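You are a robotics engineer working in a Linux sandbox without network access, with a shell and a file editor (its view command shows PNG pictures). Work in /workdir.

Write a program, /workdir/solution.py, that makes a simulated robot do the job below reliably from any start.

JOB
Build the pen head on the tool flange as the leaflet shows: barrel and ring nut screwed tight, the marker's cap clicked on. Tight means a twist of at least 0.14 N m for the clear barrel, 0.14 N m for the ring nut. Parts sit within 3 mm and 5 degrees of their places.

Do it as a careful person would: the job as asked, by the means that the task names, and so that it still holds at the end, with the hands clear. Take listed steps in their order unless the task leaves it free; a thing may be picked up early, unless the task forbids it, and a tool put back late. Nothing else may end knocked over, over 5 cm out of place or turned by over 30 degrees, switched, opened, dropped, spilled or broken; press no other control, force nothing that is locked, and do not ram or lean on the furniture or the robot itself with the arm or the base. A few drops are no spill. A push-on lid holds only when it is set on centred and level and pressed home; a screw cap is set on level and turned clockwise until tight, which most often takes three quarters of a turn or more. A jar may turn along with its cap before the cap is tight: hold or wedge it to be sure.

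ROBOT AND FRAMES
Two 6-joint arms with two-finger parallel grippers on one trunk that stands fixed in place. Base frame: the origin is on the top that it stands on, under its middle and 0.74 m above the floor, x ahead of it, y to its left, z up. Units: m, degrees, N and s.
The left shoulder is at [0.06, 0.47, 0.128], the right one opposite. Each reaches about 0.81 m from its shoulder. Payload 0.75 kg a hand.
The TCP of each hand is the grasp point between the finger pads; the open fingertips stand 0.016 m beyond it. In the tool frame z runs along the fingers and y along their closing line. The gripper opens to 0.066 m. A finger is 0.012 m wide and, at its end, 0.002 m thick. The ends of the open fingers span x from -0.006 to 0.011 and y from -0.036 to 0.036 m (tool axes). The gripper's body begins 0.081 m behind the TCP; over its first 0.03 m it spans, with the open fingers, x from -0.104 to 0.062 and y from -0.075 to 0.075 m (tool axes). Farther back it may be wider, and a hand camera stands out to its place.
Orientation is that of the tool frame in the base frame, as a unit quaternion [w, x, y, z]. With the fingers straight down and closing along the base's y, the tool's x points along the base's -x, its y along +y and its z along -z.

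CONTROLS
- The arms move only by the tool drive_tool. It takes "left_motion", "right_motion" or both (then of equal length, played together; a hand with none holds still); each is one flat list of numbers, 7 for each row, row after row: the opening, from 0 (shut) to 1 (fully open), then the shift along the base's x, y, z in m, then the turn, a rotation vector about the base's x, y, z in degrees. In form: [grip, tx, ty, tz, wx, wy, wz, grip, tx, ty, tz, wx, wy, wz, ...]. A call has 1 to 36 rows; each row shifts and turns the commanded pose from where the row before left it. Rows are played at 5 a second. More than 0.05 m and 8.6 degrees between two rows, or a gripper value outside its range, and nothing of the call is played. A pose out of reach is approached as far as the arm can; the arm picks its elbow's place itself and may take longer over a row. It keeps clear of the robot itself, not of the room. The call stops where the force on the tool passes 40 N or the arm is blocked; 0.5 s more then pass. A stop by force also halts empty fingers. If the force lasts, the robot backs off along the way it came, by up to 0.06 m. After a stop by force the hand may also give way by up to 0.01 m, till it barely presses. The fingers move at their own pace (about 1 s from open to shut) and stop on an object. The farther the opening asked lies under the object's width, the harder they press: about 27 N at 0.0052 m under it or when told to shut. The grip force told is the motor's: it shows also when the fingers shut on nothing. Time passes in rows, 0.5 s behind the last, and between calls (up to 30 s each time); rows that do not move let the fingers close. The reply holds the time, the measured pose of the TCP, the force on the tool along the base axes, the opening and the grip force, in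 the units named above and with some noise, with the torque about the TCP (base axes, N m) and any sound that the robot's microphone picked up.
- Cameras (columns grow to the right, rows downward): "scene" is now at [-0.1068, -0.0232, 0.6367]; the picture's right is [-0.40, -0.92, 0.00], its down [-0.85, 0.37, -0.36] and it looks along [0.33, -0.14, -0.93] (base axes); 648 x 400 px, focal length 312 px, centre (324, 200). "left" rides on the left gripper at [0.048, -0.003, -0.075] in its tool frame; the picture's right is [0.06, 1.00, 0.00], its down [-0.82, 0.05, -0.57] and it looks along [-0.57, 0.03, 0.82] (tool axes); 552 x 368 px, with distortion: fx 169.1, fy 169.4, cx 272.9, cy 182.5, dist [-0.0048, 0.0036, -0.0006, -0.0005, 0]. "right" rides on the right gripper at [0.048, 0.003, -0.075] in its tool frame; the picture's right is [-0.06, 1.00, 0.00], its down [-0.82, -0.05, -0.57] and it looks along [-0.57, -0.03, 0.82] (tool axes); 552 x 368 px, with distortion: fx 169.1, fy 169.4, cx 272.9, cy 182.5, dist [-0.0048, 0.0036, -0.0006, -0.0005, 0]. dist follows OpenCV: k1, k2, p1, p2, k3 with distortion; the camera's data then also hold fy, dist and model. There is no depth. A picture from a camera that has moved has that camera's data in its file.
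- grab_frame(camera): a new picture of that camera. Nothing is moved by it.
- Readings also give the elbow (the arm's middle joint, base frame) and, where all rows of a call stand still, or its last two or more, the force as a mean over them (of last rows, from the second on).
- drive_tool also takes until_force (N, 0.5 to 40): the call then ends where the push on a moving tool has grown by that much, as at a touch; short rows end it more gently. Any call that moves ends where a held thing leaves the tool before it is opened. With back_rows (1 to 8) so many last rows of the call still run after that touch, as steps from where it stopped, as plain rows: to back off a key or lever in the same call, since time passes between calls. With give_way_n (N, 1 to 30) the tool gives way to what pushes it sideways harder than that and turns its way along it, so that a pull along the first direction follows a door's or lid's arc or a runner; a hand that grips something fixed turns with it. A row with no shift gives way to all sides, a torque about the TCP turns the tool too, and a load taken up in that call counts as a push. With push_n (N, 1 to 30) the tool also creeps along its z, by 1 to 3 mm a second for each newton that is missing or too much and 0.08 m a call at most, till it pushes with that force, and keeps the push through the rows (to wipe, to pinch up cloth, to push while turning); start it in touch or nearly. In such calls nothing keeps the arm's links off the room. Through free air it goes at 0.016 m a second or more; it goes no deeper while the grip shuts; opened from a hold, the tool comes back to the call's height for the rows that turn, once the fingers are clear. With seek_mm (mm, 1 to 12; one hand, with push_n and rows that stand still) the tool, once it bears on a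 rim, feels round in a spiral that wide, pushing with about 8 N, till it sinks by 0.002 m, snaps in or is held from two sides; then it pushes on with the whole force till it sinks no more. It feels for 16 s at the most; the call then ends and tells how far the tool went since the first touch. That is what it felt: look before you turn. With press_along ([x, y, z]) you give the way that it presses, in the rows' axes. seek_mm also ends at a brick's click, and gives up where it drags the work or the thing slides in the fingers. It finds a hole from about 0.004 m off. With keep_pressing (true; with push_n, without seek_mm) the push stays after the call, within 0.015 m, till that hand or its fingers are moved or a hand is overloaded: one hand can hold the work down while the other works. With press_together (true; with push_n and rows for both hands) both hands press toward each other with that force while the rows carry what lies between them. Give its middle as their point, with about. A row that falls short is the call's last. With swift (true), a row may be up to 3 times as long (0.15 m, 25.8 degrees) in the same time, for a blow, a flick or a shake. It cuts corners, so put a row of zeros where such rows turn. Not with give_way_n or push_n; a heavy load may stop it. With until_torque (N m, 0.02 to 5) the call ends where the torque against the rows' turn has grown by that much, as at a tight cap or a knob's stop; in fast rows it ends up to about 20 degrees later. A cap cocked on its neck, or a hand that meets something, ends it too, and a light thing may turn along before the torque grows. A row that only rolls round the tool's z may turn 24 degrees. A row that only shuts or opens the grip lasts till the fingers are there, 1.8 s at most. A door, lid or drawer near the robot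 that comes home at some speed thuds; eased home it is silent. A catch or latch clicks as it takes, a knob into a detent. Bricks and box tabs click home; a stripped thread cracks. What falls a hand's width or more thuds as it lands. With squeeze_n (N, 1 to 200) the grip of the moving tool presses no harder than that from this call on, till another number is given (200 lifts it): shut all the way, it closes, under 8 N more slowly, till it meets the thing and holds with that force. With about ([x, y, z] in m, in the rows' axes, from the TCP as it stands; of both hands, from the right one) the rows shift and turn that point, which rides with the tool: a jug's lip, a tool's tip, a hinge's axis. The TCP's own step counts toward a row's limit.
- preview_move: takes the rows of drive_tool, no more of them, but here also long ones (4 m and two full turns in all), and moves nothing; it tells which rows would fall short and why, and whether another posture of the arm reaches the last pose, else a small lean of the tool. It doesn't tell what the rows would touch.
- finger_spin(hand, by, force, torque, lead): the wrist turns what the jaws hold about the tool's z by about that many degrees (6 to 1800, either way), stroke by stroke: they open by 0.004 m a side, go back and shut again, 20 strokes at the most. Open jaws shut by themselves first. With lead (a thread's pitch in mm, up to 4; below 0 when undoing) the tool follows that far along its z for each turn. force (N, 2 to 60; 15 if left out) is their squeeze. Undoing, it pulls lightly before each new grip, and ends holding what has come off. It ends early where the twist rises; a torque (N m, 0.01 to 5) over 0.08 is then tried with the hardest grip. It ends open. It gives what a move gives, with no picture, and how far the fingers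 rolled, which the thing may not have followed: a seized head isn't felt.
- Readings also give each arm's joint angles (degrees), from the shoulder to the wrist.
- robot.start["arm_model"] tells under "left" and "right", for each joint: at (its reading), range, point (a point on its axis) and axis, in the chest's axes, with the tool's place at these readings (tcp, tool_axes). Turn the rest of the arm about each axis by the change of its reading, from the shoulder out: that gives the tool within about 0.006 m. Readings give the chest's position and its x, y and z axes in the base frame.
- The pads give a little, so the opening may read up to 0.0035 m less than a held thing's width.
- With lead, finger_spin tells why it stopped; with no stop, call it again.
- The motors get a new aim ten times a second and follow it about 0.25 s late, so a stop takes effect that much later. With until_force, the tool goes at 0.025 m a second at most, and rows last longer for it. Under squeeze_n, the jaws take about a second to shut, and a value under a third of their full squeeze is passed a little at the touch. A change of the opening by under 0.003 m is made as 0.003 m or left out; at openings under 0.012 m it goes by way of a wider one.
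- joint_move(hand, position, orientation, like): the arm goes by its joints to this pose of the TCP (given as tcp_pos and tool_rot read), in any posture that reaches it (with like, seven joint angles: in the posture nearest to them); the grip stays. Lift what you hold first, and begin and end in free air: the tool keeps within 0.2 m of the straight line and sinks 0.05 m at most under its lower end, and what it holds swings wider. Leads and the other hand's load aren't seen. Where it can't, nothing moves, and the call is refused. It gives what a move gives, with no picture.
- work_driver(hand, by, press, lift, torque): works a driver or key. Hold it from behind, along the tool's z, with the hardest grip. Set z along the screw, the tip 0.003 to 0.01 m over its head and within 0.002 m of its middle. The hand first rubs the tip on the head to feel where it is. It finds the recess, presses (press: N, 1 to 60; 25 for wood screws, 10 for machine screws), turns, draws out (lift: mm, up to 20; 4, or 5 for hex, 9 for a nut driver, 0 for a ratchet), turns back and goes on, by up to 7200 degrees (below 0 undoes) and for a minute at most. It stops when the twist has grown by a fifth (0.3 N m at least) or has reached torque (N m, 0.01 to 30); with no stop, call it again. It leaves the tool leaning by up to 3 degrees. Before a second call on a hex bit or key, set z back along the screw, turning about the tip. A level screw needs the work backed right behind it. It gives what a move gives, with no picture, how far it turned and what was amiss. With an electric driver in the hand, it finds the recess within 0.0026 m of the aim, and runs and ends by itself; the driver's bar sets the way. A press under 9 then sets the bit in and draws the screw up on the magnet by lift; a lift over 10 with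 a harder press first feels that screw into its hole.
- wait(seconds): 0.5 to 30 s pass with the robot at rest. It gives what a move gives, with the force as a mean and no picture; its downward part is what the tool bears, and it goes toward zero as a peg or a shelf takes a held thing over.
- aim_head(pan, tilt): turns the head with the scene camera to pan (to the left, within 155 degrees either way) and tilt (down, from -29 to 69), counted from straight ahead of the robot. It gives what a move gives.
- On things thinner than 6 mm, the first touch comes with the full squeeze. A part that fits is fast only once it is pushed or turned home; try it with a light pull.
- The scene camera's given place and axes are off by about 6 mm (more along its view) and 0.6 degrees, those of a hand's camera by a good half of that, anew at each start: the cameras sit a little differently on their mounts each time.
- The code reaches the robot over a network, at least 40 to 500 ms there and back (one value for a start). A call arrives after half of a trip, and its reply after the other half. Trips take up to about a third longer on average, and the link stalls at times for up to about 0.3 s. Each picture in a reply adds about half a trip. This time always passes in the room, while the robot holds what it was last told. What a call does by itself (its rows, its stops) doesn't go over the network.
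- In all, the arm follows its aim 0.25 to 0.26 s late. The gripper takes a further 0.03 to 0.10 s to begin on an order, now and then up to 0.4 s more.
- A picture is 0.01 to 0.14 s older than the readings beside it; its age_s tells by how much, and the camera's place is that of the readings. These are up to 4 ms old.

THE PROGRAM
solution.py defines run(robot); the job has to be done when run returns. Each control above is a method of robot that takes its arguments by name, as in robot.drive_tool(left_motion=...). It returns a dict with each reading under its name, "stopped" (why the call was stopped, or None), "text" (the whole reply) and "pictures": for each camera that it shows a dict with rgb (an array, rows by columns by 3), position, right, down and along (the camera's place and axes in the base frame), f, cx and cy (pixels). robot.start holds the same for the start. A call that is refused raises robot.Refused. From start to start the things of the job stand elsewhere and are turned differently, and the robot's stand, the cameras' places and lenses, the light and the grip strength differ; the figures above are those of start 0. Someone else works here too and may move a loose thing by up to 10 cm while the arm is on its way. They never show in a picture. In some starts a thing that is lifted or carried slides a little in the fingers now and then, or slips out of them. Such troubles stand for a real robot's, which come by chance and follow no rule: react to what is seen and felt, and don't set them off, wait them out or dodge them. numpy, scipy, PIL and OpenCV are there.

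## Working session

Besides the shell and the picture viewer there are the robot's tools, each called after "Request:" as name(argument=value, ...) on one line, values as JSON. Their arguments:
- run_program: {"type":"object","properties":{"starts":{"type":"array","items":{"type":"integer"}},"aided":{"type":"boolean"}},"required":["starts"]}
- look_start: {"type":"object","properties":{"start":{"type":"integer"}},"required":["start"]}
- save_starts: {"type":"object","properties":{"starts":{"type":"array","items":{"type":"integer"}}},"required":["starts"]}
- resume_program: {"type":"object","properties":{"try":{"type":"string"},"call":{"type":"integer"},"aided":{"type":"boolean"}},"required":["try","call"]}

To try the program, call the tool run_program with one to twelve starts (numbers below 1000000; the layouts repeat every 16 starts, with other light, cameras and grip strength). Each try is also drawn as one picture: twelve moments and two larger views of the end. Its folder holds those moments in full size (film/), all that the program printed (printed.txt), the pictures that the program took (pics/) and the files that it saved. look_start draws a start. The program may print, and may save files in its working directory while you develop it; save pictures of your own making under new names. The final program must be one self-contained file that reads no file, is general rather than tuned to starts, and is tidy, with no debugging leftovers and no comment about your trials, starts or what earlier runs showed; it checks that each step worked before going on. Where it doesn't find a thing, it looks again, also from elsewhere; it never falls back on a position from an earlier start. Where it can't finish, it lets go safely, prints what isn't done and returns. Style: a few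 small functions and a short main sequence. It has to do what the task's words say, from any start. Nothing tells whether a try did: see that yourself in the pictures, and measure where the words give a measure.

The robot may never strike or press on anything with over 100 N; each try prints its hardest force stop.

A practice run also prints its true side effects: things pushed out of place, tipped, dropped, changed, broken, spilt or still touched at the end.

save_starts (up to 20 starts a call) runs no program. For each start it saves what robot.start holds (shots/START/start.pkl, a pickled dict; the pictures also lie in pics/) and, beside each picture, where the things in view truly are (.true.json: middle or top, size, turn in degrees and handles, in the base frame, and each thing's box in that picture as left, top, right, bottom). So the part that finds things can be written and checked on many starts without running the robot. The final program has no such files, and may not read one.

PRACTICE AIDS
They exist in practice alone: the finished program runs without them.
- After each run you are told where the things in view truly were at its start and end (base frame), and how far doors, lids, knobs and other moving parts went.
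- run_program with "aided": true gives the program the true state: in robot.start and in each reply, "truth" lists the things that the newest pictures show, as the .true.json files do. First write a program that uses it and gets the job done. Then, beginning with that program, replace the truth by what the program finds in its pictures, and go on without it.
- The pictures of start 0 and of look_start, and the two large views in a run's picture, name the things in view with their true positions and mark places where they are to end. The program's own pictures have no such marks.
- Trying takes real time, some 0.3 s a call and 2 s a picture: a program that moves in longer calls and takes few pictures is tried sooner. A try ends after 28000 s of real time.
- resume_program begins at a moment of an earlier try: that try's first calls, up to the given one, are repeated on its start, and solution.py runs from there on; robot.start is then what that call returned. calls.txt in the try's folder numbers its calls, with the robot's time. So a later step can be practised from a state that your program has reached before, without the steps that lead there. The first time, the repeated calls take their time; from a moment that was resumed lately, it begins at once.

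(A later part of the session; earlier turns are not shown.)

```bash
cd /workdir && wc -l src/*.py pen.py && cmp pen.py solution.py && cat src/h_build.py
```

```text
   101 src/a_base.py
   199 src/b_arm.py
    53 src/c_shapes.py
   251 src/d_vision.py
   157 src/d_zparts.py
    51 src/e_calib.py
   215 src/f_bench.py
   263 src/g_hands.py
   337 src/h_build.py
  1627 pen.py
  3254 total


# ---------------------------------------------------------------- watching the work

def watch(bench, helper, place, poses):
    """Bring a hand's camera to the side of a place, clear of the other hand at these poses."""
    plans = []
    for bearing, away, above in itertools.product((90, 75, 105, 60, 120), (0.09, 0.11, 0.13, 0.15), (0.03, 0.06, 0.09)):
        side = heading(helper.side * bearing * DEG)
        pose = hand_pose(place + side * away + UP * above, helper.side * bearing * DEG, 35 * DEG)
        plans.append(Plan(-(away + 0.2 * abs(above - 0.06) + 0.02 * abs(side[0])) / 3, helper, [pose], FULL_OPENING))
    bodies = bench.things(helper.twin.load) + [bench.hand(helper.twin, pose) for pose in poses]
    bench.begin('watch', plans, bodies, floor=0.04)


def measure(bench, part, span):
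    """Look with both hands at a part that is over the flange, within a span in mm of where it is thought to be.
    Returns the views."""
    views = [arm.look() for arm in bench.arms]
    for view in views:
        view.believe(view.pose, 0.7, 0.4)
    others = bench.things(part, bench.flange) + [bench.hand(arm) for arm in bench.arms]
    fit(views, [bench.flange], [part, *others], reaches=(3, 2))
    slide(views, part, [bench.flange, *others], (span, span, span), 1)
    fit(views, [part.believe(part.pose, 2), bench.flange], others, reaches=(3, 2, 1.5, 1.5))
    straight, support = part.pose, part.support
    fit(views, [part.believe(part.pose, 2, (5, 5, 0)), bench.flange], others, reaches=(4, 3, 2, 1.5, 1.5))
    if angle(part.axis, straight[:3, 2]) * part.length < 2 * MM or part.support < support + 0.05:
        part.pose, part.support = straight, support
    arm = bench.holder(part)
    if arm:
        arm.hold = inverse(arm.pose) @ part.pose
        if -arm.hold[2, 2] < np.cos(1.3 * LEAN) or part.support < 0.3:
            raise Trouble(f'the {part.name} sits askew in the fingers')
    return views


def is_on_flange(bench, part):
    """Look for a part around its place on the flange; if it is there, it gets the pose that it has."""
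    part.pose = frame(pos=bench.flange.at(part.seat + 2 * MM))
    views = measure(bench, part, 6)
    others = bench.things(part) + [bench.hand(arm) for arm in bench.arms]
    return part.support + max(rate(view, part, part.pose, others, 1)[0] for view in views) > 1.1


def has_stayed(bench, part):
    """Whether a part that was last over the flange is on it. The spring is too faint to tell, so the fingers try once."""
    part.pose, part.known = frame(pos=bench.flange.at(part.rest)), True
    if part.is_faint:
        part.known = len(part.mishaps_near(part.pose)) < 2
    else:
        for arm in bench.arms:
            watch(bench, arm, part.at(part.length), [arm.twin.pose])
        part.known = is_on_flange(bench, part)
    bench.park(*bench.arms)
    return part.known


def locate(bench, part):
    """Find a part: on the flange if it was last there, else on the bench with the head, else with the hands."""
    part.is_set_in = False
    if bench.is_over_flange(part) and has_stayed(bench, part):
        is_seated = apart(part.place, bench.flange.place) < 3 * MM and part.place[2] < part.rest + 3 * MM
        part.is_set_in = is_seated and not part.is_faint
        return
    bench.take_stock()
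    if not part.known:
        bench.search(part)
    if part not in bench.racked and (part.is_upset or part.axis[2] < 0.9 and not part.is_long):
        examine(bench, part)
    if part.name == 'spring' and part.axis[2] < -0.5:  # its ends are alike
        part.pose = along(part.at(part.length), -part.axis)
    part.is_upset = False


def fetch(bench, part):
    """The arm that holds the part from its upper end. A part that is held otherwise is handed over, or put down and
    taken anew; so is one that has given trouble."""
    for _ in range(5):
        arm = bench.holder(part)
        if arm is None:
            locate(bench, part)
            arm = pick(bench, part)
        if -arm.hold[2, 2] > np.cos(LEAN) and (part.is_long or part.is_set_in or not part.is_upset):
            return arm
        is_crosswise = abs(arm.hold[2, 2]) < 0.4 and inverse(arm.hold)[2, 3] < part.pinch - 0.02
        if part.is_long and is_crosswise and not part.is_upset:
            return hand_over(bench, arm)
        put_down(bench, arm)
    raise Trouble(f'the {part.name} does not get upright')


# ---------------------------------------------------------------- setting parts in

def line_up(bench, arm, place):
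    """Hold the load's lower end at a place, by eye if the part shows well."""
    for _ in range(3):
        arm.settle(arm.putting(place), 0.6 * MM, 8)
        if not arm.load.is_faint:
            measure(bench, arm.load, 3)
        if apart(arm.foot, place) < 0.9 * MM:
            break


def pass_gate(bench, arm, gate, below):
    """Lower the load from just over a gate down to a height; where it catches, feel around for the way in."""
    for _ in range(4):
        glide(arm, arm.putting(gate + UP * 5 * MM), 8 * MM)
        line_up(bench, arm, gate + UP * 4 * MM)
        glide(arm, arm.putting(np.r_[gate[:2], below - 4 * MM]), 4 * MM, 7 * MM)
        if arm.foot[2] > below + 3.5 * MM:
            arm.drive(np.zeros((3, 6)), push_n=4, seek_mm=4, press_along=[0, 0, -1])
            if arm.foot[2] < below + 3.5 * MM:
                arm.settle(arm.putting(np.r_[gate[:2], arm.foot[2] + MM]), 1.5 * MM, 4)
        if arm.foot[2] < below + 4.5 * MM and apart(arm.foot, gate) < 5 * MM:
            return
    raise Trouble(f'the {arm.load.name} does not go in')


def check_plunger(bench, view):
    """Before the barrel hides it, make sure that the plunger still stands squarely on the spring."""
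    plunger = bench.parts['plunger']
    others = bench.things(plunger)
    score, pose = rate(view, plunger, frame(pos=bench.flange.at(plunger.seat)), others, 8)
    fit([view], [plunger.believe(pose, (3, 3, 0.2))], others, reaches=(3, 2, 1.5, 1.5))
    if score < 0.5 or apart(plunger.place, bench.flange.place) > 4 * MM:
        bench.built.remove(plunger)
        raise Trouble('the plunger has left its place')


def set_in(bench, arm):
    """Carry the load over the flange and lower it until it rests in its place."""
    part, gates, plans = arm.load, [bench.flange.at(height) for height in arm.load.gates], []
    if part.name == 'bush':
        gates[0] = bench.built[-1].at(bench.built[-1].length)
    places = gates[0] + UP * 15 * MM, bench.flange.at(part.seat)
    for rank, yaw in enumerate((150, 180, 135, 210, 30, 0)):
        swivel = UP * (arm.side * yaw * DEG - np.arctan2(arm.pose[1, 0], arm.pose[0, 0]))
        plans.append(Plan(-0.01 * rank, arm, [moved(arm.putting(place), rotation=swivel, about=place) for place in places]))
    poses = bench.begin(f'set the {part.name} in', plans, bench.things(part, bench.flange, *bench.built)).poses
    if not part.is_faint:
        watch(bench, arm.twin, places[0], poses)
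        views = measure(bench, part, 6)
        if part.name == 'barrel':
            check_plunger(bench, views[bench.arms.index(arm.twin)])
    for gate in gates:
        pass_gate(bench, arm, gate, part.rest if gate is gates[-1] else gate[2] - 10 * MM)
    if part.name == 'plunger':  # nothing guides it on the spring
        line_up(bench, arm, bench.flange.at(part.rest + 0.5 * MM))
    part.is_set_in = True


def rise(bench, arm, part):
    """Lift the open hand off a part that has been set in."""
    top = max(body.at(body.length)[2] for body in [part, *bench.built])
    glide(arm, raised(arm.pose, top + FINGERTIP + 15 * MM), 15 * MM, 25 * MM)


# ---------------------------------------------------------------- fastening

STROKE = 165 * DEG
TIGHT = 0.14
THREAD_PITCH = 1.5 * MM


def twist(arm, part, amount, **options):
    """Turn the hand clockwise about the part's axis; returns how far it turned."""
    start, count = arm.roll(arm.q), int(abs(amount) / (40 * DEG)) + 1
    turns = np.arange(1, count + 1) * amount / count
    arm.move(*[moved(arm.pose, rotation=-UP * turned, about=part.place) for turned in turns], **options)
    return arm.roll(arm.q) - start


def regrip(arm, part):
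    """Take hold of a part on its thread with the wrist wound back, and so lightly that the thread cannot strip."""
    let_go(arm, part)
    grasp = moved(part.pose @ end_grasp(part, (275 - 25 * arm.side) * DEG), -UP * 5 * MM)
    twist(arm, part, arm.roll(arm.posture(grasp)) - arm.roll(arm.q))
    arm.settle(grasp, 1.2 * MM, 6)
    close_on(arm, part, 0.8 / part.waist)


def tighten(arm, part, friction):
    """Turn on in small steps to the thread's stop; returns the highest twist that the part bore."""
    most = 0.0
    for _ in range(8):
        twist(arm, part, 4 * DEG)
        most = max(most, arm.torque - friction)
        if most > 2.2 * TIGHT:
            break
    return most


def screw(bench, arm, part):
    """Turn a part down stroke by stroke until it bears more than the twist asked for, beyond the wrist's friction."""
    bench.park(arm.twin)
    let_go(arm, part)
    turned, frictions = 0.0, [0.1]
    for _ in range(12):
        part.pose = frame(pos=bench.flange.at(max(part.rest - THREAD_PITCH * turned / (2 * np.pi), part.seat)))
        regrip(arm, part)
        turned += twist(arm, part, STROKE, until_torque=0.12)
        if not arm.reply['stopped']:
            frictions.append(arm.torque)
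        elif tighten(arm, part, np.median(frictions)) > 1.2 * TIGHT:
            return
    raise Trouble(f'the {part.name} does not get tight')


def push_until_snap(arm):
    """Push down in short steps until the snap is heard or the hand has given way; returns whether it was."""
    start = arm.pose
    for _ in range(10):
        if 'snap' in arm.heard or arm.pose[2, 3] < start[2, 3] - 6 * MM or arm.reply[arm.name + '_force'][2] > 30:
            break
        gap = pose_gap(start, arm.pose)
        arm.nudge(np.r_[gap[:2], -3 * MM, gap[3:]])
    arm.drive([np.r_[UP * 6 * MM, 0, 0, 0]])
    return 'snap' in arm.heard


def click(bench, arm, part):
    """Press the cap home while holding it; if the fingers slide first, press on its top with their tips."""
    if push_until_snap(arm):
        return
    let_go(arm, part)
    part.pose = frame(pos=bench.flange.at(part.rest))
    rise(bench, arm, part)
    arm.open_to(0)
    touch = pinching(part.at(part.length), arm.side * 150 * DEG)
    arm.settle(moved(touch, UP * 6 * MM), 0.6 * MM)
    glide(arm, moved(touch, -UP * 4 * MM), 4 * MM, 7 * MM)
    pressed = push_until_snap(arm)
    rise(bench, arm, part)
    if not pressed:
        raise Trouble('the cap does not click on')


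# ---------------------------------------------------------------- the job

def take_plunger_off(bench, arm, plunger):
    """Undo the last two steps, as the spring has turned out to be missing."""
    spring = bench.built.pop()
    spring.pose, spring.known = frame(), False
    bench.park(arm.twin, arm)
    plunger.is_set_in = False
    pick(bench, plunger)


def inspect(bench, arm, part):
    """Make sure by eye that a part which has been let go sits in its place."""
    watch(bench, arm.twin, part.at(part.length), [arm.pose])
    if not is_on_flange(bench, part):
        raise Trouble(f'the {part.name} is not on the flange')
    error = part.place - bench.flange.at(part.seat)
    if part.name == 'plunger' and error[2] < -5 * MM:
        take_plunger_off(bench, arm, part)
        raise Trouble('the spring is not under the plunger')
    if np.linalg.norm(error[:2]) > 3 * MM or not -4 * MM < error[2] < 2 * MM:
        raise Trouble(f'the {part.name} does not sit right')


def add(bench, part):
    """One step of the leaflet."""
    for arm in bench.arms:
        if arm.load not in (None, part):
            put_down(bench, arm)
    arm = fetch(bench, part)
    if not part.is_set_in:
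        arm.heard = ''
        set_in(bench, arm)
    if part.name in ('barrel', 'nut'):
        screw(bench, arm, part)
    if part.name == 'cap':
        click(bench, arm, part)
    let_go(arm, part)
    rise(bench, arm, part)
    if not part.is_faint:
        inspect(bench, arm, part)
    bench.built.append(part)
    bench.park(arm.twin, arm)


def back_off(bench):
    """Draw the hands back from whatever they were at, a watching one first, and park the empty ones."""
    for arm in sorted(bench.arms, key=lambda arm: (arm.load is not None, -arm.pose[2, 2])):
        if arm.load and arm.load.is_set_in:
            let_go(arm, arm.load)
        if not arm.load:
            arm.open_to(max(arm.width + PLAY, 0.04))
        behind = arm.pose @ frame(pos=-0.04 * UP)
        if arm.load or arm.pose[2, 2] < -0.95 or not arm.can(behind):
            glide(arm, raised(arm.pose, 0.25), 15 * MM, 25 * MM)
        else:
            arm.move(behind, stride=15 * MM)
        if not arm.load:
            bench.park(arm)


def missing(bench):
    return [part for part in bench.parts.values() if part not in bench.built]


def build(bench, setbacks=30):
    """Add the parts in their order; after a setback, draw back and go on from how things then stand."""
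    for setback in range(setbacks):
        try:
            if setback:
                back_off(bench)
            while missing(bench):
                add(bench, missing(bench)[0])
            return
        except (Trouble, bench.robot.Refused) as trouble:
            print(f'Setback: {trouble}.')
            for part in missing(bench)[:1]:
                bench.note_mishap(part)


def clear_hands(bench):
    """Put down whatever is still held, and park both hands."""
    back_off(bench)
    for arm in bench.arms:
        if arm.load:
            put_down(bench, arm)
    bench.park(*bench.arms)


def run(robot):
    bench = Bench(robot)
    try:
        bench.survey()
        build(bench)
        clear_hands(bench)
    except (Trouble, robot.Refused) as trouble:
        print(f'Stopped: {trouble}.')
    names = [part.name for part in missing(bench)]
    print('Not fitted: ' + ', '.join(names) if names else 'The pen head is built.')
```

```bash
cd /workdir && cat src/a_base.py src/b_arm.py src/g_hands.py
```

```text
"""Build the pen head on the tool flange: spring, plunger, barrel, marker, bush, ring nut and cap.

Things are found by fitting simple solid models to the pictures. The arms are first calibrated on the flange. Each part is
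then held from its upper end, lined up while the other hand's camera watches, lowered, fastened and inspected.
Poses are 4 by 4 matrices in the base frame; lengths are in m and angles in radians unless said otherwise."""
import collections
import heapq
import itertools

import cv2
import numpy as np
from scipy.optimize import least_squares
from scipy.spatial import ConvexHull
from scipy.spatial.transform import Rotation

MM = 0.001
DEG = np.pi / 180
UP = np.array([0.0, 0.0, 1.0])


class Trouble(Exception):
    """A step did not work out."""


def pairs(items):
    return zip(items, items[1:])


def ranked(options):
    """Tuples by their first entry, highest first."""
    return sorted(options, key=lambda option: -option[0])


# ---------------------------------------------------------------- frames

def frame(rot=np.eye(3), pos=(0, 0, 0)):
    pose = np.eye(4)
    pose[:3, :3], pose[:3, 3] = rot, pos
    return pose


def turn(vector):
    return cv2.Rodrigues(np.array(vector, float))[0]


def turn_between(new, old):
    return Rotation.from_matrix(new[:3, :3] @ old[:3, :3].T).as_rotvec()


def apply(pose, points):
    return np.asarray(points) @ pose[:3, :3].T + pose[:3, 3]


def inverse(pose):
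    return frame(pose[:3, :3].T, -pose[:3, :3].T @ pose[:3, 3])


def unit(vectors):
    vectors = np.asarray(vectors, float)
    return vectors / (np.linalg.norm(vectors, axis=-1, keepdims=True) + 1e-12)


def moved(pose, shift=(0, 0, 0), rotation=(0, 0, 0), about=None):
    """The pose turned about a point (its own origin if none is given), then shifted."""
    about = pose[:3, 3] if about is None else about
    rot = turn(rotation)
    return frame(rot @ pose[:3, :3], rot @ (pose[:3, 3] - about) + about + shift)


def swing(old, new):
    """The shortest turn that takes one direction into another."""
    axis = np.cross(unit(old), unit(new))
    return unit(axis) * np.arctan2(np.linalg.norm(axis), unit(old) @ unit(new))


def angle(a, b):
    return np.linalg.norm(swing(a, b))


def apart(a, b):
    """The distance between two places, seen from above."""
    return np.linalg.norm((a - b)[:2])


def along(pos, axis=UP):
    """A frame at pos whose z is the axis."""
    return frame(turn(swing(UP, axis)), pos)


def heading(yaw):
    return np.array([np.cos(yaw), np.sin(yaw), 0.0])


def hand_pose(pos, yaw, pitch=0.0):
    """Fingers down with the camera on the side of yaw; pitch leans the wrist toward that side."""
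    x = heading(yaw)
    return frame(np.c_[x, np.cross(-UP, x), -UP] @ turn([0, -pitch, 0]), pos)


def pose_gap(new, old):
    return np.r_[new[:3, 3] - old[:3, 3], turn_between(new, old)]


# ---------------------------------------------------------------- arms

FULL_OPENING = 66 * MM
FRICTION_BAND = np.array([0.3, 0.65, 0.35, 0, 0, 0]) * DEG  # how far each joint stays behind its aim
LEEWAY = [np.r_[shift, 0, 0, 0] * MM for shift in ((5, 0, -3), (-5, 5, 0), (-5, -5, 0), (5, -5, 0))]


class Arm:
    """One arm: kinematics with calibrated joint offsets, and moves that servo on the readings."""

    def __init__(self, robot, name):
        self.robot, self.name = robot, name
        model = robot.start['arm_model'][name]
        self.joints = [i for i, axis in enumerate(model['axis']) if any(axis)]
        chest = np.array(robot.start['chest position'])
        self.axes = unit(np.array(model['axis'])[self.joints])
        self.points = np.array(model['point'])[self.joints] + chest
        self.zero = np.array(model['at'])[self.joints] * DEG
        self.limits = np.array(model['range'])[self.joints] * DEG
        self.tool = frame(Rotation.from_matrix(np.array(model['tool_axes']).T).as_matrix(), model['tcp'] + chest)
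        self.shoulder = self.points[1]
        self.side = np.sign(self.shoulder[1])
        self.home = hand_pose([0.17, self.side * 0.33, 0.28], self.side * 140 * DEG)
        self.offsets = np.zeros(6)
        self.lag = np.zeros(6)
        self.grip = 1.0
        self.twin = self.load = self.hold = None
        self.heard, self.mishaps, self.trail = '', [], []
        self.take(robot.start)
        self.mount = inverse(self.pose) @ camera_pose(robot.start['pictures'][name])

    def forward(self, q):
        """The tool's pose and the Jacobian at these joint angles."""
        pose, axes, points = np.eye(4), [], []
        for axis, point, change in zip(self.axes, self.points, q - self.zero):
            axes.append(pose[:3, :3] @ axis)
            points.append(apply(pose, point))
            rot = turn(axis * change)
            pose = pose @ frame(rot, point - rot @ point)
        pose = pose @ self.tool
        return pose, np.vstack([np.cross(axes, pose[:3, 3] - points).T, np.transpose(axes)])

    def solve(self, goal, q, rounds=40):
        """Joint angles near q that give the pose, and whether they do."""
        for _ in range(rounds):
            pose, jacobian = self.forward(q)
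            gap = pose_gap(goal, pose)
            if np.abs(gap).max() < 2e-5:
                break
            step = np.linalg.solve(jacobian.T @ jacobian + 1e-5 * np.eye(6), jacobian.T @ gap)
            q = q + step / max(1.0, np.abs(step).max() / 0.5)
        return q, np.abs(gap).max() < MM

    def posture(self, goal, margin=3 * DEG):
        """The readings at which the hand is truly at the goal, elbow up and wrist unflipped; None if out of reach."""
        wrist = apply(goal, [0, 0, -0.2]) - self.shoulder
        ahead = self.points[4] - self.shoulder
        bearing = np.arctan2(wrist[1], wrist[0]) - np.arctan2(ahead[1], ahead[0])
        seed = np.array([self.zero[0] + bearing * self.axes[0][2], 0, 110 * DEG, 0, 60 * DEG, 0])
        seed[5] = -turn_between(self.forward(seed)[0], goal) @ self.forward(seed)[1][3:, 5]
        q, solved = self.solve(goal, seed)
        if q[4] < 0:
            q = q + [0, 0, 0, np.pi, -2 * q[4], np.pi]
        q = (q - self.offsets + np.pi) % (2 * np.pi) - np.pi
        inside = np.all((q > self.limits[:, 0] + margin) & (q < self.limits[:, 1] - margin))
        return q if solved and inside and q[2] > 15 * DEG else None

    def forearm(self, pose):
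        """Points roughly along the forearm."""
        wrist = apply(pose, [0, 0, -0.2])
        return np.linspace(wrist, np.r_[self.shoulder[:2], max(wrist[2], 0.38)], 10)

    def can(self, goal):
        """Whether the hand reaches a pose with the wrist well bent."""
        q = self.posture(goal, 8 * DEG)
        return q is not None and q[4] > 15 * DEG

    def take(self, reply):
        """Take in the robot's readings, and notice if the load is gone."""
        w, x, y, z = reply[self.name + '_tool_rot']
        read = frame(Rotation.from_quat([x, y, z, w]).as_matrix(), reply[self.name + '_tcp_pos'])
        self.q = self.solve(read, np.array(reply[self.name + '_joint angles'])[self.joints] * DEG, 4)[0]
        self.width, self.torque = reply[self.name + '_grip_width'], reply[self.name + '_moment'][2]
        self.heard += str(reply.get('heard', ''))
        self.reply = reply
        if self.load and self.width < min(self.load.waist, self.load.length) / 2:
            part, self.load = self.load, None
            part.pose, part.known = self.pose @ self.hold, False
            raise Trouble(f'the {part.name} slipped out of the fingers')

    @property
    def pose(self):
        return self.forward(self.q + self.offsets)[0]

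    def roll(self, q):
        """How far the last joint is turned clockwise, seen from behind the fingers."""
        return q[5] * np.sign(self.axes[5] @ self.tool[:3, 2])

    def motion(self, steps):
        """Steps of shift and turn (radians) at the present grip, as the robot takes them."""
        rows = [[self.grip, *step[:3], *np.degrees(step[3:])] for step in np.array(steps, float)]
        return {self.name + '_motion': np.ravel(rows).tolist()}

    def drive(self, steps, **options):
        for first in range(0, len(steps), 36):
            reply = self.robot.drive_tool(**self.motion(steps[first:first + 36]), **options)
            self.take(reply)
            self.twin.take(reply)
            if reply['stopped']:
                break
        return reply

    def way(self, start, end, stride, sweep=8 * DEG):
        """Poses between two postures: along a straight line, turning as the joints would."""
        begin, finish = self.forward(start)[0][:3, 3], self.forward(end)[0][:3, 3]
        rows = int(np.linalg.norm(finish - begin) / stride) + 1
        while True:
            poses = [frame(self.forward(start + (end - start) * t)[0][:3, :3], begin + (finish - begin) * t)
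                     for t in np.linspace(0, 1, rows + 1)]
            if max(np.linalg.norm(turn_between(b, a)) for a, b in pairs(poses)) < sweep:
                return poses
            rows += 1 + rows // 4

    def steps(self, goals, *limits):
        """The steps that lead through true poses, straight from each to the next."""
        postures = [self.q, *map(self.posture, goals)]
        if any(q is None for q in postures):
            raise Trouble(f'the {self.name} hand cannot reach {goals[-1][:3, 3].round(3)}')
        return [pose_gap(b, a) for start, end in pairs(postures) for a, b in pairs(self.way(start, end, *limits))]

    def may(self, *goals):
        """Whether the robot, which keeps clear of itself, lets the hand go through these poses and around the last."""
        steps = self.steps(goals, 0.2, 30 * DEG)[:32] + LEEWAY
        return 'fall short' not in self.robot.preview_move(**self.motion(steps))['text']

    def mishaps_at(self, pose):
        """How often something has gone wrong with the hand posed much like this."""
        gaps = [pose_gap(pose, other) for other in self.mishaps]
        return sum(np.linalg.norm(gap[:2]) < 0.025 and np.linalg.norm(gap[3:]) < 18 * DEG for gap in gaps)

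    def move(self, *goals, stride=0.03, **options):
        """Go through true poses without correcting on the way."""
        before = self.q
        reply = self.drive(self.steps(goals, stride) + [np.zeros(6)] * 2, **options)
        self.lag = np.clip(self.lag + self.q - before, -FRICTION_BAND, FRICTION_BAND)
        return reply

    def nudge(self, gap, **options):
        """A small move that also takes up the friction of joints that turn back. The wrist, which moves in
        jerks, is left alone while the hand's direction is good enough."""
        jacobian = self.forward(self.q + self.offsets)[1]
        if np.linalg.norm(gap[3:]) < 0.8 * DEG and np.linalg.norm(gap[:3]) < 3 * MM:
            wanted = np.r_[np.linalg.solve(jacobian[:3, :3], gap[:3]), 0, 0, 0]
        else:
            wanted = np.linalg.solve(jacobian.T @ jacobian + 1e-5 * np.eye(6), jacobian.T @ gap)
        slack = np.sign(wanted) * FRICTION_BAND - self.lag
        order = wanted + 0.6 * slack * np.minimum(np.abs(wanted) / (0.2 * DEG), 1)
        before = self.q
        step = pose_gap(self.forward(before + order)[0], self.forward(before)[0])
        rows = int(max(np.linalg.norm(step[:3]) / (6 * MM), np.linalg.norm(step[3:]) / (3 * DEG))) + 1
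        reply = self.drive([step / rows] * rows, **options)
        if 'out of reach' in reply['text'] and gap[2] < 3 * MM:
            raise Trouble(f'the {self.name} arm is in its own way')
        went = self.q - before
        self.lag = np.clip(self.lag + order + 2 * went * (np.abs(went) > 0.1 * DEG), -FRICTION_BAND, FRICTION_BAND)
        return reply

    def settle(self, goal, within=1 * MM, tries=10):
        """Nudge until the hand is at a true pose; height counts half."""
        for _ in range(tries):
            gap = pose_gap(goal, self.pose)
            if np.linalg.norm(gap[:3] * [1, 1, 0.5]) < within and np.linalg.norm(gap[3:]) < DEG:
                return True
            self.nudge(gap)
        return False

    @property
    def foot(self):
        """Where the lower end of the load is."""
        return (self.pose @ self.hold)[:3, 3]

    def putting(self, place):
        """The pose of the hand that holds its load upright with the lower end at a place."""
        return moved(self.pose, place - self.foot, swing((self.pose @ self.hold)[:3, 2], UP), about=self.foot)

    def look(self):
        picture = self.robot.grab_frame(camera=self.name)['pictures'][self.name]
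        return View(picture, self.pose @ self.mount, self)

    def open_to(self, width, **options):
        self.grip = float(np.clip(width / FULL_OPENING, 0, 1))
        return self.drive(np.zeros((2, 6)), **options)


def camera_pose(picture):
    axes = np.c_[picture['right'], picture['down'], picture['along']]
    return frame(Rotation.from_matrix(axes).as_matrix(), picture['position'])


# ---------------------------------------------------------------- picking

PAD_MIDDLE = 2 * MM  # along the tool's x
FINGERTIP = 17 * MM  # along the tool's z
PLAY = 14 * MM  # how much wider than a part the fingers open
LEAN = 12.5 * DEG  # a part in line with the fingers to within this can be set in


def pinching(place, yaw, pitch=0.0, depth=0.0):
    """The hand's pose with the fingertips at a place or some way beyond it."""
    return hand_pose(place, yaw, pitch) @ frame(pos=(-PAD_MIDDLE, 0, depth - FINGERTIP))


def end_grasp(part, yaw):
    """The hand's pose, in the part's frame, for holding it from its upper end."""
    return pinching(UP * part.pinch, yaw)


def grasps(part, pitch):
    """The poses of this pitch in which the fingers close on a resting part, each with what speaks against it.
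    Leaning fingers reach past its axis where they can, or they might squeeze it out; in a tight spot, the edges
    of the pads will do."""
    place, yaw = part.at(part.pinch), np.arctan2(part.axis[1], part.axis[0])
    if part.axis[2] > 0.9:
        place = part.at(part.pinch + 0.7 * min(part.length - part.pinch, 11 * MM) * abs(np.sin(pitch)))
    if abs(part.axis[2]) > 0.9:
        yaws = (-30, -15, 0, 15, 30, 150, 165, 180, 195, 210) if part.name == 'cap' else range(0, 360, 10)
        reaches = [(0.0, 0, 7), (0.02, 0, 1.5), (0.04, -5, 1.5)] if abs(pitch) > LEAN else [(0.0, 0, 0), (0.04, -5, 0)]
        options = [(flaw, pinching(place, yaw * DEG, pitch) @ frame(pos=(x * MM, 0, z * MM)))
                   for yaw in yaws for flaw, x, z in reaches]
    else:
        holds = [(0.0, part.pinch, yaw), (0.08, part.length / 2, yaw + np.pi / 2)]
        if part.is_long:
            holds = [(0.0, part.pinch - 0.032, yaw), (0.004, part.pinch - 0.045, yaw), (0.04, 0.8 * part.length, yaw)]
        options = [(flaw + 2 * shallow, pinching(part.at(height), way + back, pitch, 5 * MM - shallow))
                   for flaw, height, way in holds for back in (0, np.pi) for shallow in (0, 3.5 * MM)]
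    return [(flaw, moved(pose, UP * max(2 * MM - apply(pose, finger_points(0))[:, 2].min(), 0))) for flaw, pose in options]


def over(grasp, part, clearance=30 * MM):
    """The pose straight above a grasp in which the fingertips are clear of the part."""
    top = apply(part.pose, part.corners)[:, 2].max()
    return moved(grasp, UP * (top + clearance - apply(grasp, finger_points(0))[:, 2].min()))


def aptness(part, grasp):
    """1 for a grasp from the part's upper end, and less the more it is off that. A long part that lies, or one that is
    taken by its ends, is best approached squarely."""
    lengthwise = -grasp[:3, 2] @ part.axis
    if part.is_endwise(grasp):
        return -grasp[2, 2]
    return np.sqrt(max(1 - lengthwise ** 2, 0)) if part.is_long and part.axis[2] < 0.9 else lengthwise


def hover(bench, part, arms):
    """Bring an open hand over the part, for the aptest grasp that there is room for.
    Returns the arm and the grasp in the part's frame."""
    plans = []
    for arm, pitch in itertools.product(arms, np.arange(-50, 51, 5) * DEG):
        for flaw, grasp in grasps(part, pitch):
            apt = aptness(part, grasp)
            liking = 0.06 * apt + 5 * MM * (apt > np.cos(LEAN)) - 0.03 * apart(grasp[:3, 3], arm.shoulder) - flaw
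            plans.append(Plan(liking, arm, [over(grasp, part), moved(grasp, -UP * 2 * MM)], part.width_in(grasp) + PLAY))
    plan = bench.begin(f'take the {part.name}', plans, bench.things(part))
    return plan.arm, inverse(part.pose) @ moved(plan.poses[1], UP * 2 * MM)


def look_around(bench, part):
    """Pictures of a part from two sides, with nothing before it and the hand clear of it however it rests."""
    views, arms, bodies, middle = [], bench.arms, bench.things(part), part.at(part.length / 2)
    sweep = Body([rod(None, part.length / MM / 2 + 15, 0, part.length / MM + 25, sides=8)], frame(pos=middle * [1, 1, 0]))
    stances = list(itertools.product(np.arange(0, 360, 30) * DEG, (40 * DEG, 30 * DEG, 18 * DEG), (0.14, 0.18, 0.23, 0.28)))
    for _ in range(2):
        plans = []
        for arm, (yaw, slant, away) in itertools.product(arms, stances):
            sight = np.linspace(middle, middle + away * unit(UP + np.tan(slant) * heading(yaw)), 20)
            pose = hand_pose(middle, yaw, slant - 15 * DEG)
            novelty = sum(abs(np.cross(heading(yaw), unit((view.place - middle) * [1, 1, 0]))[2]) for view in views)
            liking = 0.04 * novelty + 0.04 * slant - 0.2 * away - 0.03 * apart(middle, arm.shoulder)
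            liking += 5 * min(distance(sight[3:], bodies).min(), 12 * MM)
            plans.append(Plan(liking, arm, [moved(pose, sight[-1] - (pose @ arm.mount)[:3, 3])], FULL_OPENING))
        arm = bench.begin(f'look at the {part.name}', plans, bodies + [sweep]).arm
        views, arms = views + [arm.look()], [arm]
    bench.park(arm)
    return views


def examine(bench, part):
    """Make out how a part rests that has fallen or been put down."""
    score, pose = identify(look_around(bench, part), part, bench.things(part))
    is_buried = distance(apply(pose, [UP * part.length / 2]), bench.fixtures)[0] < 4 * MM
    if is_buried or score < LIKELY * (2 if part.colour == 'white' else 1):  # any patch of light is white
        raise Trouble(f'the {part.name} is not where it was seen')
    part.pose = pose


def refine(bench, arm, part):
    """Find a resting part in a hand's picture; returns how far its ends are from where they were thought to be."""
    view, others, before = arm.look(), bench.things(part), part.ends
    if part in bench.racked:
        slide([view], part, others, (12, 12, 0), 1)
    else:
        score, pose = rate(view, part, part.pose, others, 10)
        if score < LIKELY:
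            raise Trouble(f'the {part.name} is no longer where it was seen')
        part.pose = pose
    standing = abs(part.axis[2]) > 0.9
    fit([view], [part.believe(part.pose, (3, 3, 1) if standing else 2, 0.1 if standing else (5, 5, 0))], others)
    if part in bench.racked and part.support < 0.3:
        bench.racked.remove(part)
        raise Trouble(f'the {part.name} is not in its stand')
    return np.linalg.norm(part.ends - before, axis=1).max()


def approach(bench, part):
    """Hover over a part, lower and lower, until it is seen where it is thought to be; returns the arm and the grasp."""
    arm, grasp = hover(bench, part, bench.arms)
    if bench.is_over_flange(part):
        return arm, part.pose @ grasp
    refine(bench, arm, part)
    for _ in range(3):
        grasp = hover(bench, part, [arm])[1]
        arm.settle(over(part.pose @ grasp, part, 8 * MM), 1.5 * MM)
        if refine(bench, arm, part) < 4 * MM:
            return arm, part.pose @ grasp
    raise Trouble(f'the {part.name} cannot be made out')


def glide(arm, goal, stride, patience=8 * MM):
    """Move up or down in short steps, steering back to the vertical through a pose at each.
    Returns False, with the push taken off again, if the hand falls behind because something stops it."""
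    owed = 0.0
    for _ in range(80):
        gap, height = pose_gap(goal, arm.pose), arm.pose[2, 3]
        if abs(gap[2]) < 1.5 * MM:
            return True
        gap[2] = np.clip(gap[2], -stride, stride)
        arm.nudge(gap)
        behind = gap[2] - (arm.pose[2, 3] - height)
        owed = owed + behind if behind / gap[2] > 0.5 else 0.0
        if abs(owed) > patience:
            arm.drive([np.r_[-UP * owed * 0.7, 0, 0, 0]])
            break
    return False


def close_on(arm, part, squeeze=200):
    """Shut the fingers and make sure by their opening that they have the part."""
    arm.open_to(0, squeeze_n=squeeze)
    if not -(8 if part.is_long else 4) * MM < arm.width - part.width_in(arm.pose) < 4 * MM:
        raise Trouble(f'the fingers missed the {part.name}')


def centred(arm, part):
    """A part's pose in the hand once the closing fingers have pushed it into their middle."""
    hold = inverse(arm.pose) @ part.pose
    hold = moved(hold, rotation=swing(hold[:3, 2], hold[:3, 2] * ([0, 1, 0] if part.is_endwise(arm.pose) else [1, 0, 1])))
    return moved(hold, (0, -apply(hold, UP * part.length / 2)[1], 0))


def pick(bench, part):
    """Take hold of a part, and lift it unless it is in its place on the flange."""
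    arm, grasp = approach(bench, part)
    arm.settle(over(grasp, part, 6 * MM), 1.5 * MM)
    if not glide(arm, grasp, 6 * MM) and arm.pose[2, 3] > grasp[2, 3] + 4 * MM:
        raise Trouble(f'the fingers were stopped above the {part.name}')
    arm.settle(grasp, 0.8 * MM, 6)
    close_on(arm, part)
    arm.load, arm.hold = part, centred(arm, part)
    bench.racked = [other for other in bench.racked if other is not part]
    part.mishaps, part.laid = [], np.zeros(3)
    part.taken_at.append(part.at(part.mark))
    if not part.is_set_in:
        glide(arm, moved(grasp, UP * 45 * MM), 12 * MM, 20 * MM)
    return arm


def let_go(arm, part):
    if arm.load:
        part.pose, arm.load = arm.pose @ arm.hold, None
    arm.open_to(part.width_in(arm.pose) + PLAY)


def put_down(bench, arm):
    """Set the load on a free spot of the bench, as near to upright as the hand can lean and the part can stand."""
    part, bodies, plans = arm.load, bench.things(arm.load), []
    lean = 0.0 if part.is_endwise(arm.pose) else np.arctan2(arm.hold[0, 2], -arm.hold[2, 2])
    spots = [np.array([x, arm.side * aside, 0]) for x in (0.02, 0.06, 0.1, 0.14, 0.18) for aside in (0.12, 0.16, 0.2, 0.24)]
    stances = list(itertools.product((-1, 1) if part.name == 'marker' else range(-2, 3), np.arange(0, 360, 30) * DEG))
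    for place, limit in itertools.product(spots, (50 * DEG, 38 * DEG)):
        liking = 0.3 * min(distance(place[None] + UP * 5 * MM, bodies)[0], 0.06) - 0.02 * apart(place, arm.foot)
        for quarters, yaw in stances:
            pitch = quarters * 90 * DEG - lean
            pose = pinching(place, yaw, np.clip(pitch, -limit, limit))
            pose = moved(pose, -UP * part.lowest(pose @ arm.hold))
            flaw = 0.05 * quarters ** 2 + max(abs(pitch) - limit, 0) ** 2 + 0.01 * abs(np.sin(yaw)) * (quarters % 2)
            plans.append(Plan(liking - flaw, arm, [moved(pose, UP * 0.03), pose]))
    pose = bench.begin(f'put the {part.name} down', plans, bodies).poses[1]
    glide(arm, moved(pose, -UP * 2 * MM), 5 * MM, 7 * MM)
    let_go(arm, part)
    part.is_upset, part.laid = True, part.axis * [1, 1, 0]
    glide(arm, over(arm.pose, part), 12 * MM, 20 * MM)


# ---------------------------------------------------------------- handing over

def meetings(bench, giver):
    """Plans for showing the upper end of the load so that the other hand has room to take it."""
    part, taker, bodies = giver.load, giver.twin, bench.things(giver.load)
    for aside, pitch, roll in itertools.product((0.09, 0.04), np.radians([30, 45, 60]), np.arange(0, 360, 15) * DEG):
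        give = hand_pose(bench.flange.place + [0.02, aside, 0.21], giver.side * 90 * DEG, pitch) @ frame(turn(UP * roll))
        shown = give @ giver.hold
        if shown[2, 2] > 0.6 and giver.can(give):
            rooms = [bench.room(taker, plan.poses, bodies + [bench.hand(giver, give)], plan.width)
                     for plan in takings(taker, part, shown) if all(map(taker.can, plan.poses))]
            if rooms:
                liking = min(max(rooms), 15 * MM) + 0.005 * shown[2, 2] + 0.02 * aside - 0.02 * abs(pitch - 45 * DEG)
                yield Plan(liking, giver, [give])


def takings(taker, part, shown):
    """Plans for taking a part that is held out at a pose."""
    ends = [shown @ end_grasp(part, yaw * DEG) for yaw in range(0, 360, 30)]
    return [Plan(0, taker, [moved(end, shown[:3, 2] * 0.05), end], part.waist + PLAY) for end in ends]


def measure_offered(bench, giver):
    """Look with both hands at a part that is held out; update how it is held, as the taking hand sees it."""
    part, views = giver.load, [giver.twin.look(), giver.look()]
    hands = [bench.hand(arm) for arm in bench.arms]
    part.pose = giver.pose @ giver.hold
    fit(views[1:], [part.believe(part.pose, 2, (3, 3, 0))], hands, reaches=(6, 4, 3, 2))
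    before = part.place
    slide(views[:1], part, hands, (6, 6, 6), 1)
    views[1].believe(moved(views[1].pose, part.place - before), 3, 1)
    fit(views, [part.believe(part.pose, 3, (3, 3, 0))], hands)
    giver.hold = inverse(giver.pose) @ part.pose


def hand_over(bench, giver):
    """Pass a long part that was picked up lying to the other hand, which holds it from its upper end."""
    part, taker, task = giver.load, giver.twin, f'hand the {giver.load.name} over'
    bench.begin(task, list(meetings(bench, giver)), bench.things(part))
    shown = giver.pose @ giver.hold
    grasp = inverse(shown) @ bench.begin(task, takings(taker, part, shown), bench.things(part) + [bench.hand(giver)]).poses[1]

    def take(short):
        return giver.pose @ giver.hold @ frame(pos=UP * short) @ grasp

    for short in (0.05, 0.03):
        taker.settle(take(short), 1.5 * MM)
        measure_offered(bench, giver)
    taker.settle(take(0.025), 1.5 * MM)
    taker.move(take(0), stride=8 * MM)
    taker.settle(take(0), 0.8 * MM)
    close_on(taker, part)
    taker.load, taker.hold, giver.load = part, inverse(taker.pose) @ giver.pose @ giver.hold, None
    giver.open_to(part.waist + 2 * PLAY)
    giver.move(giver.pose @ frame(pos=-0.07 * UP), stride=15 * MM)
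    bench.park(giver)
    return taker
```

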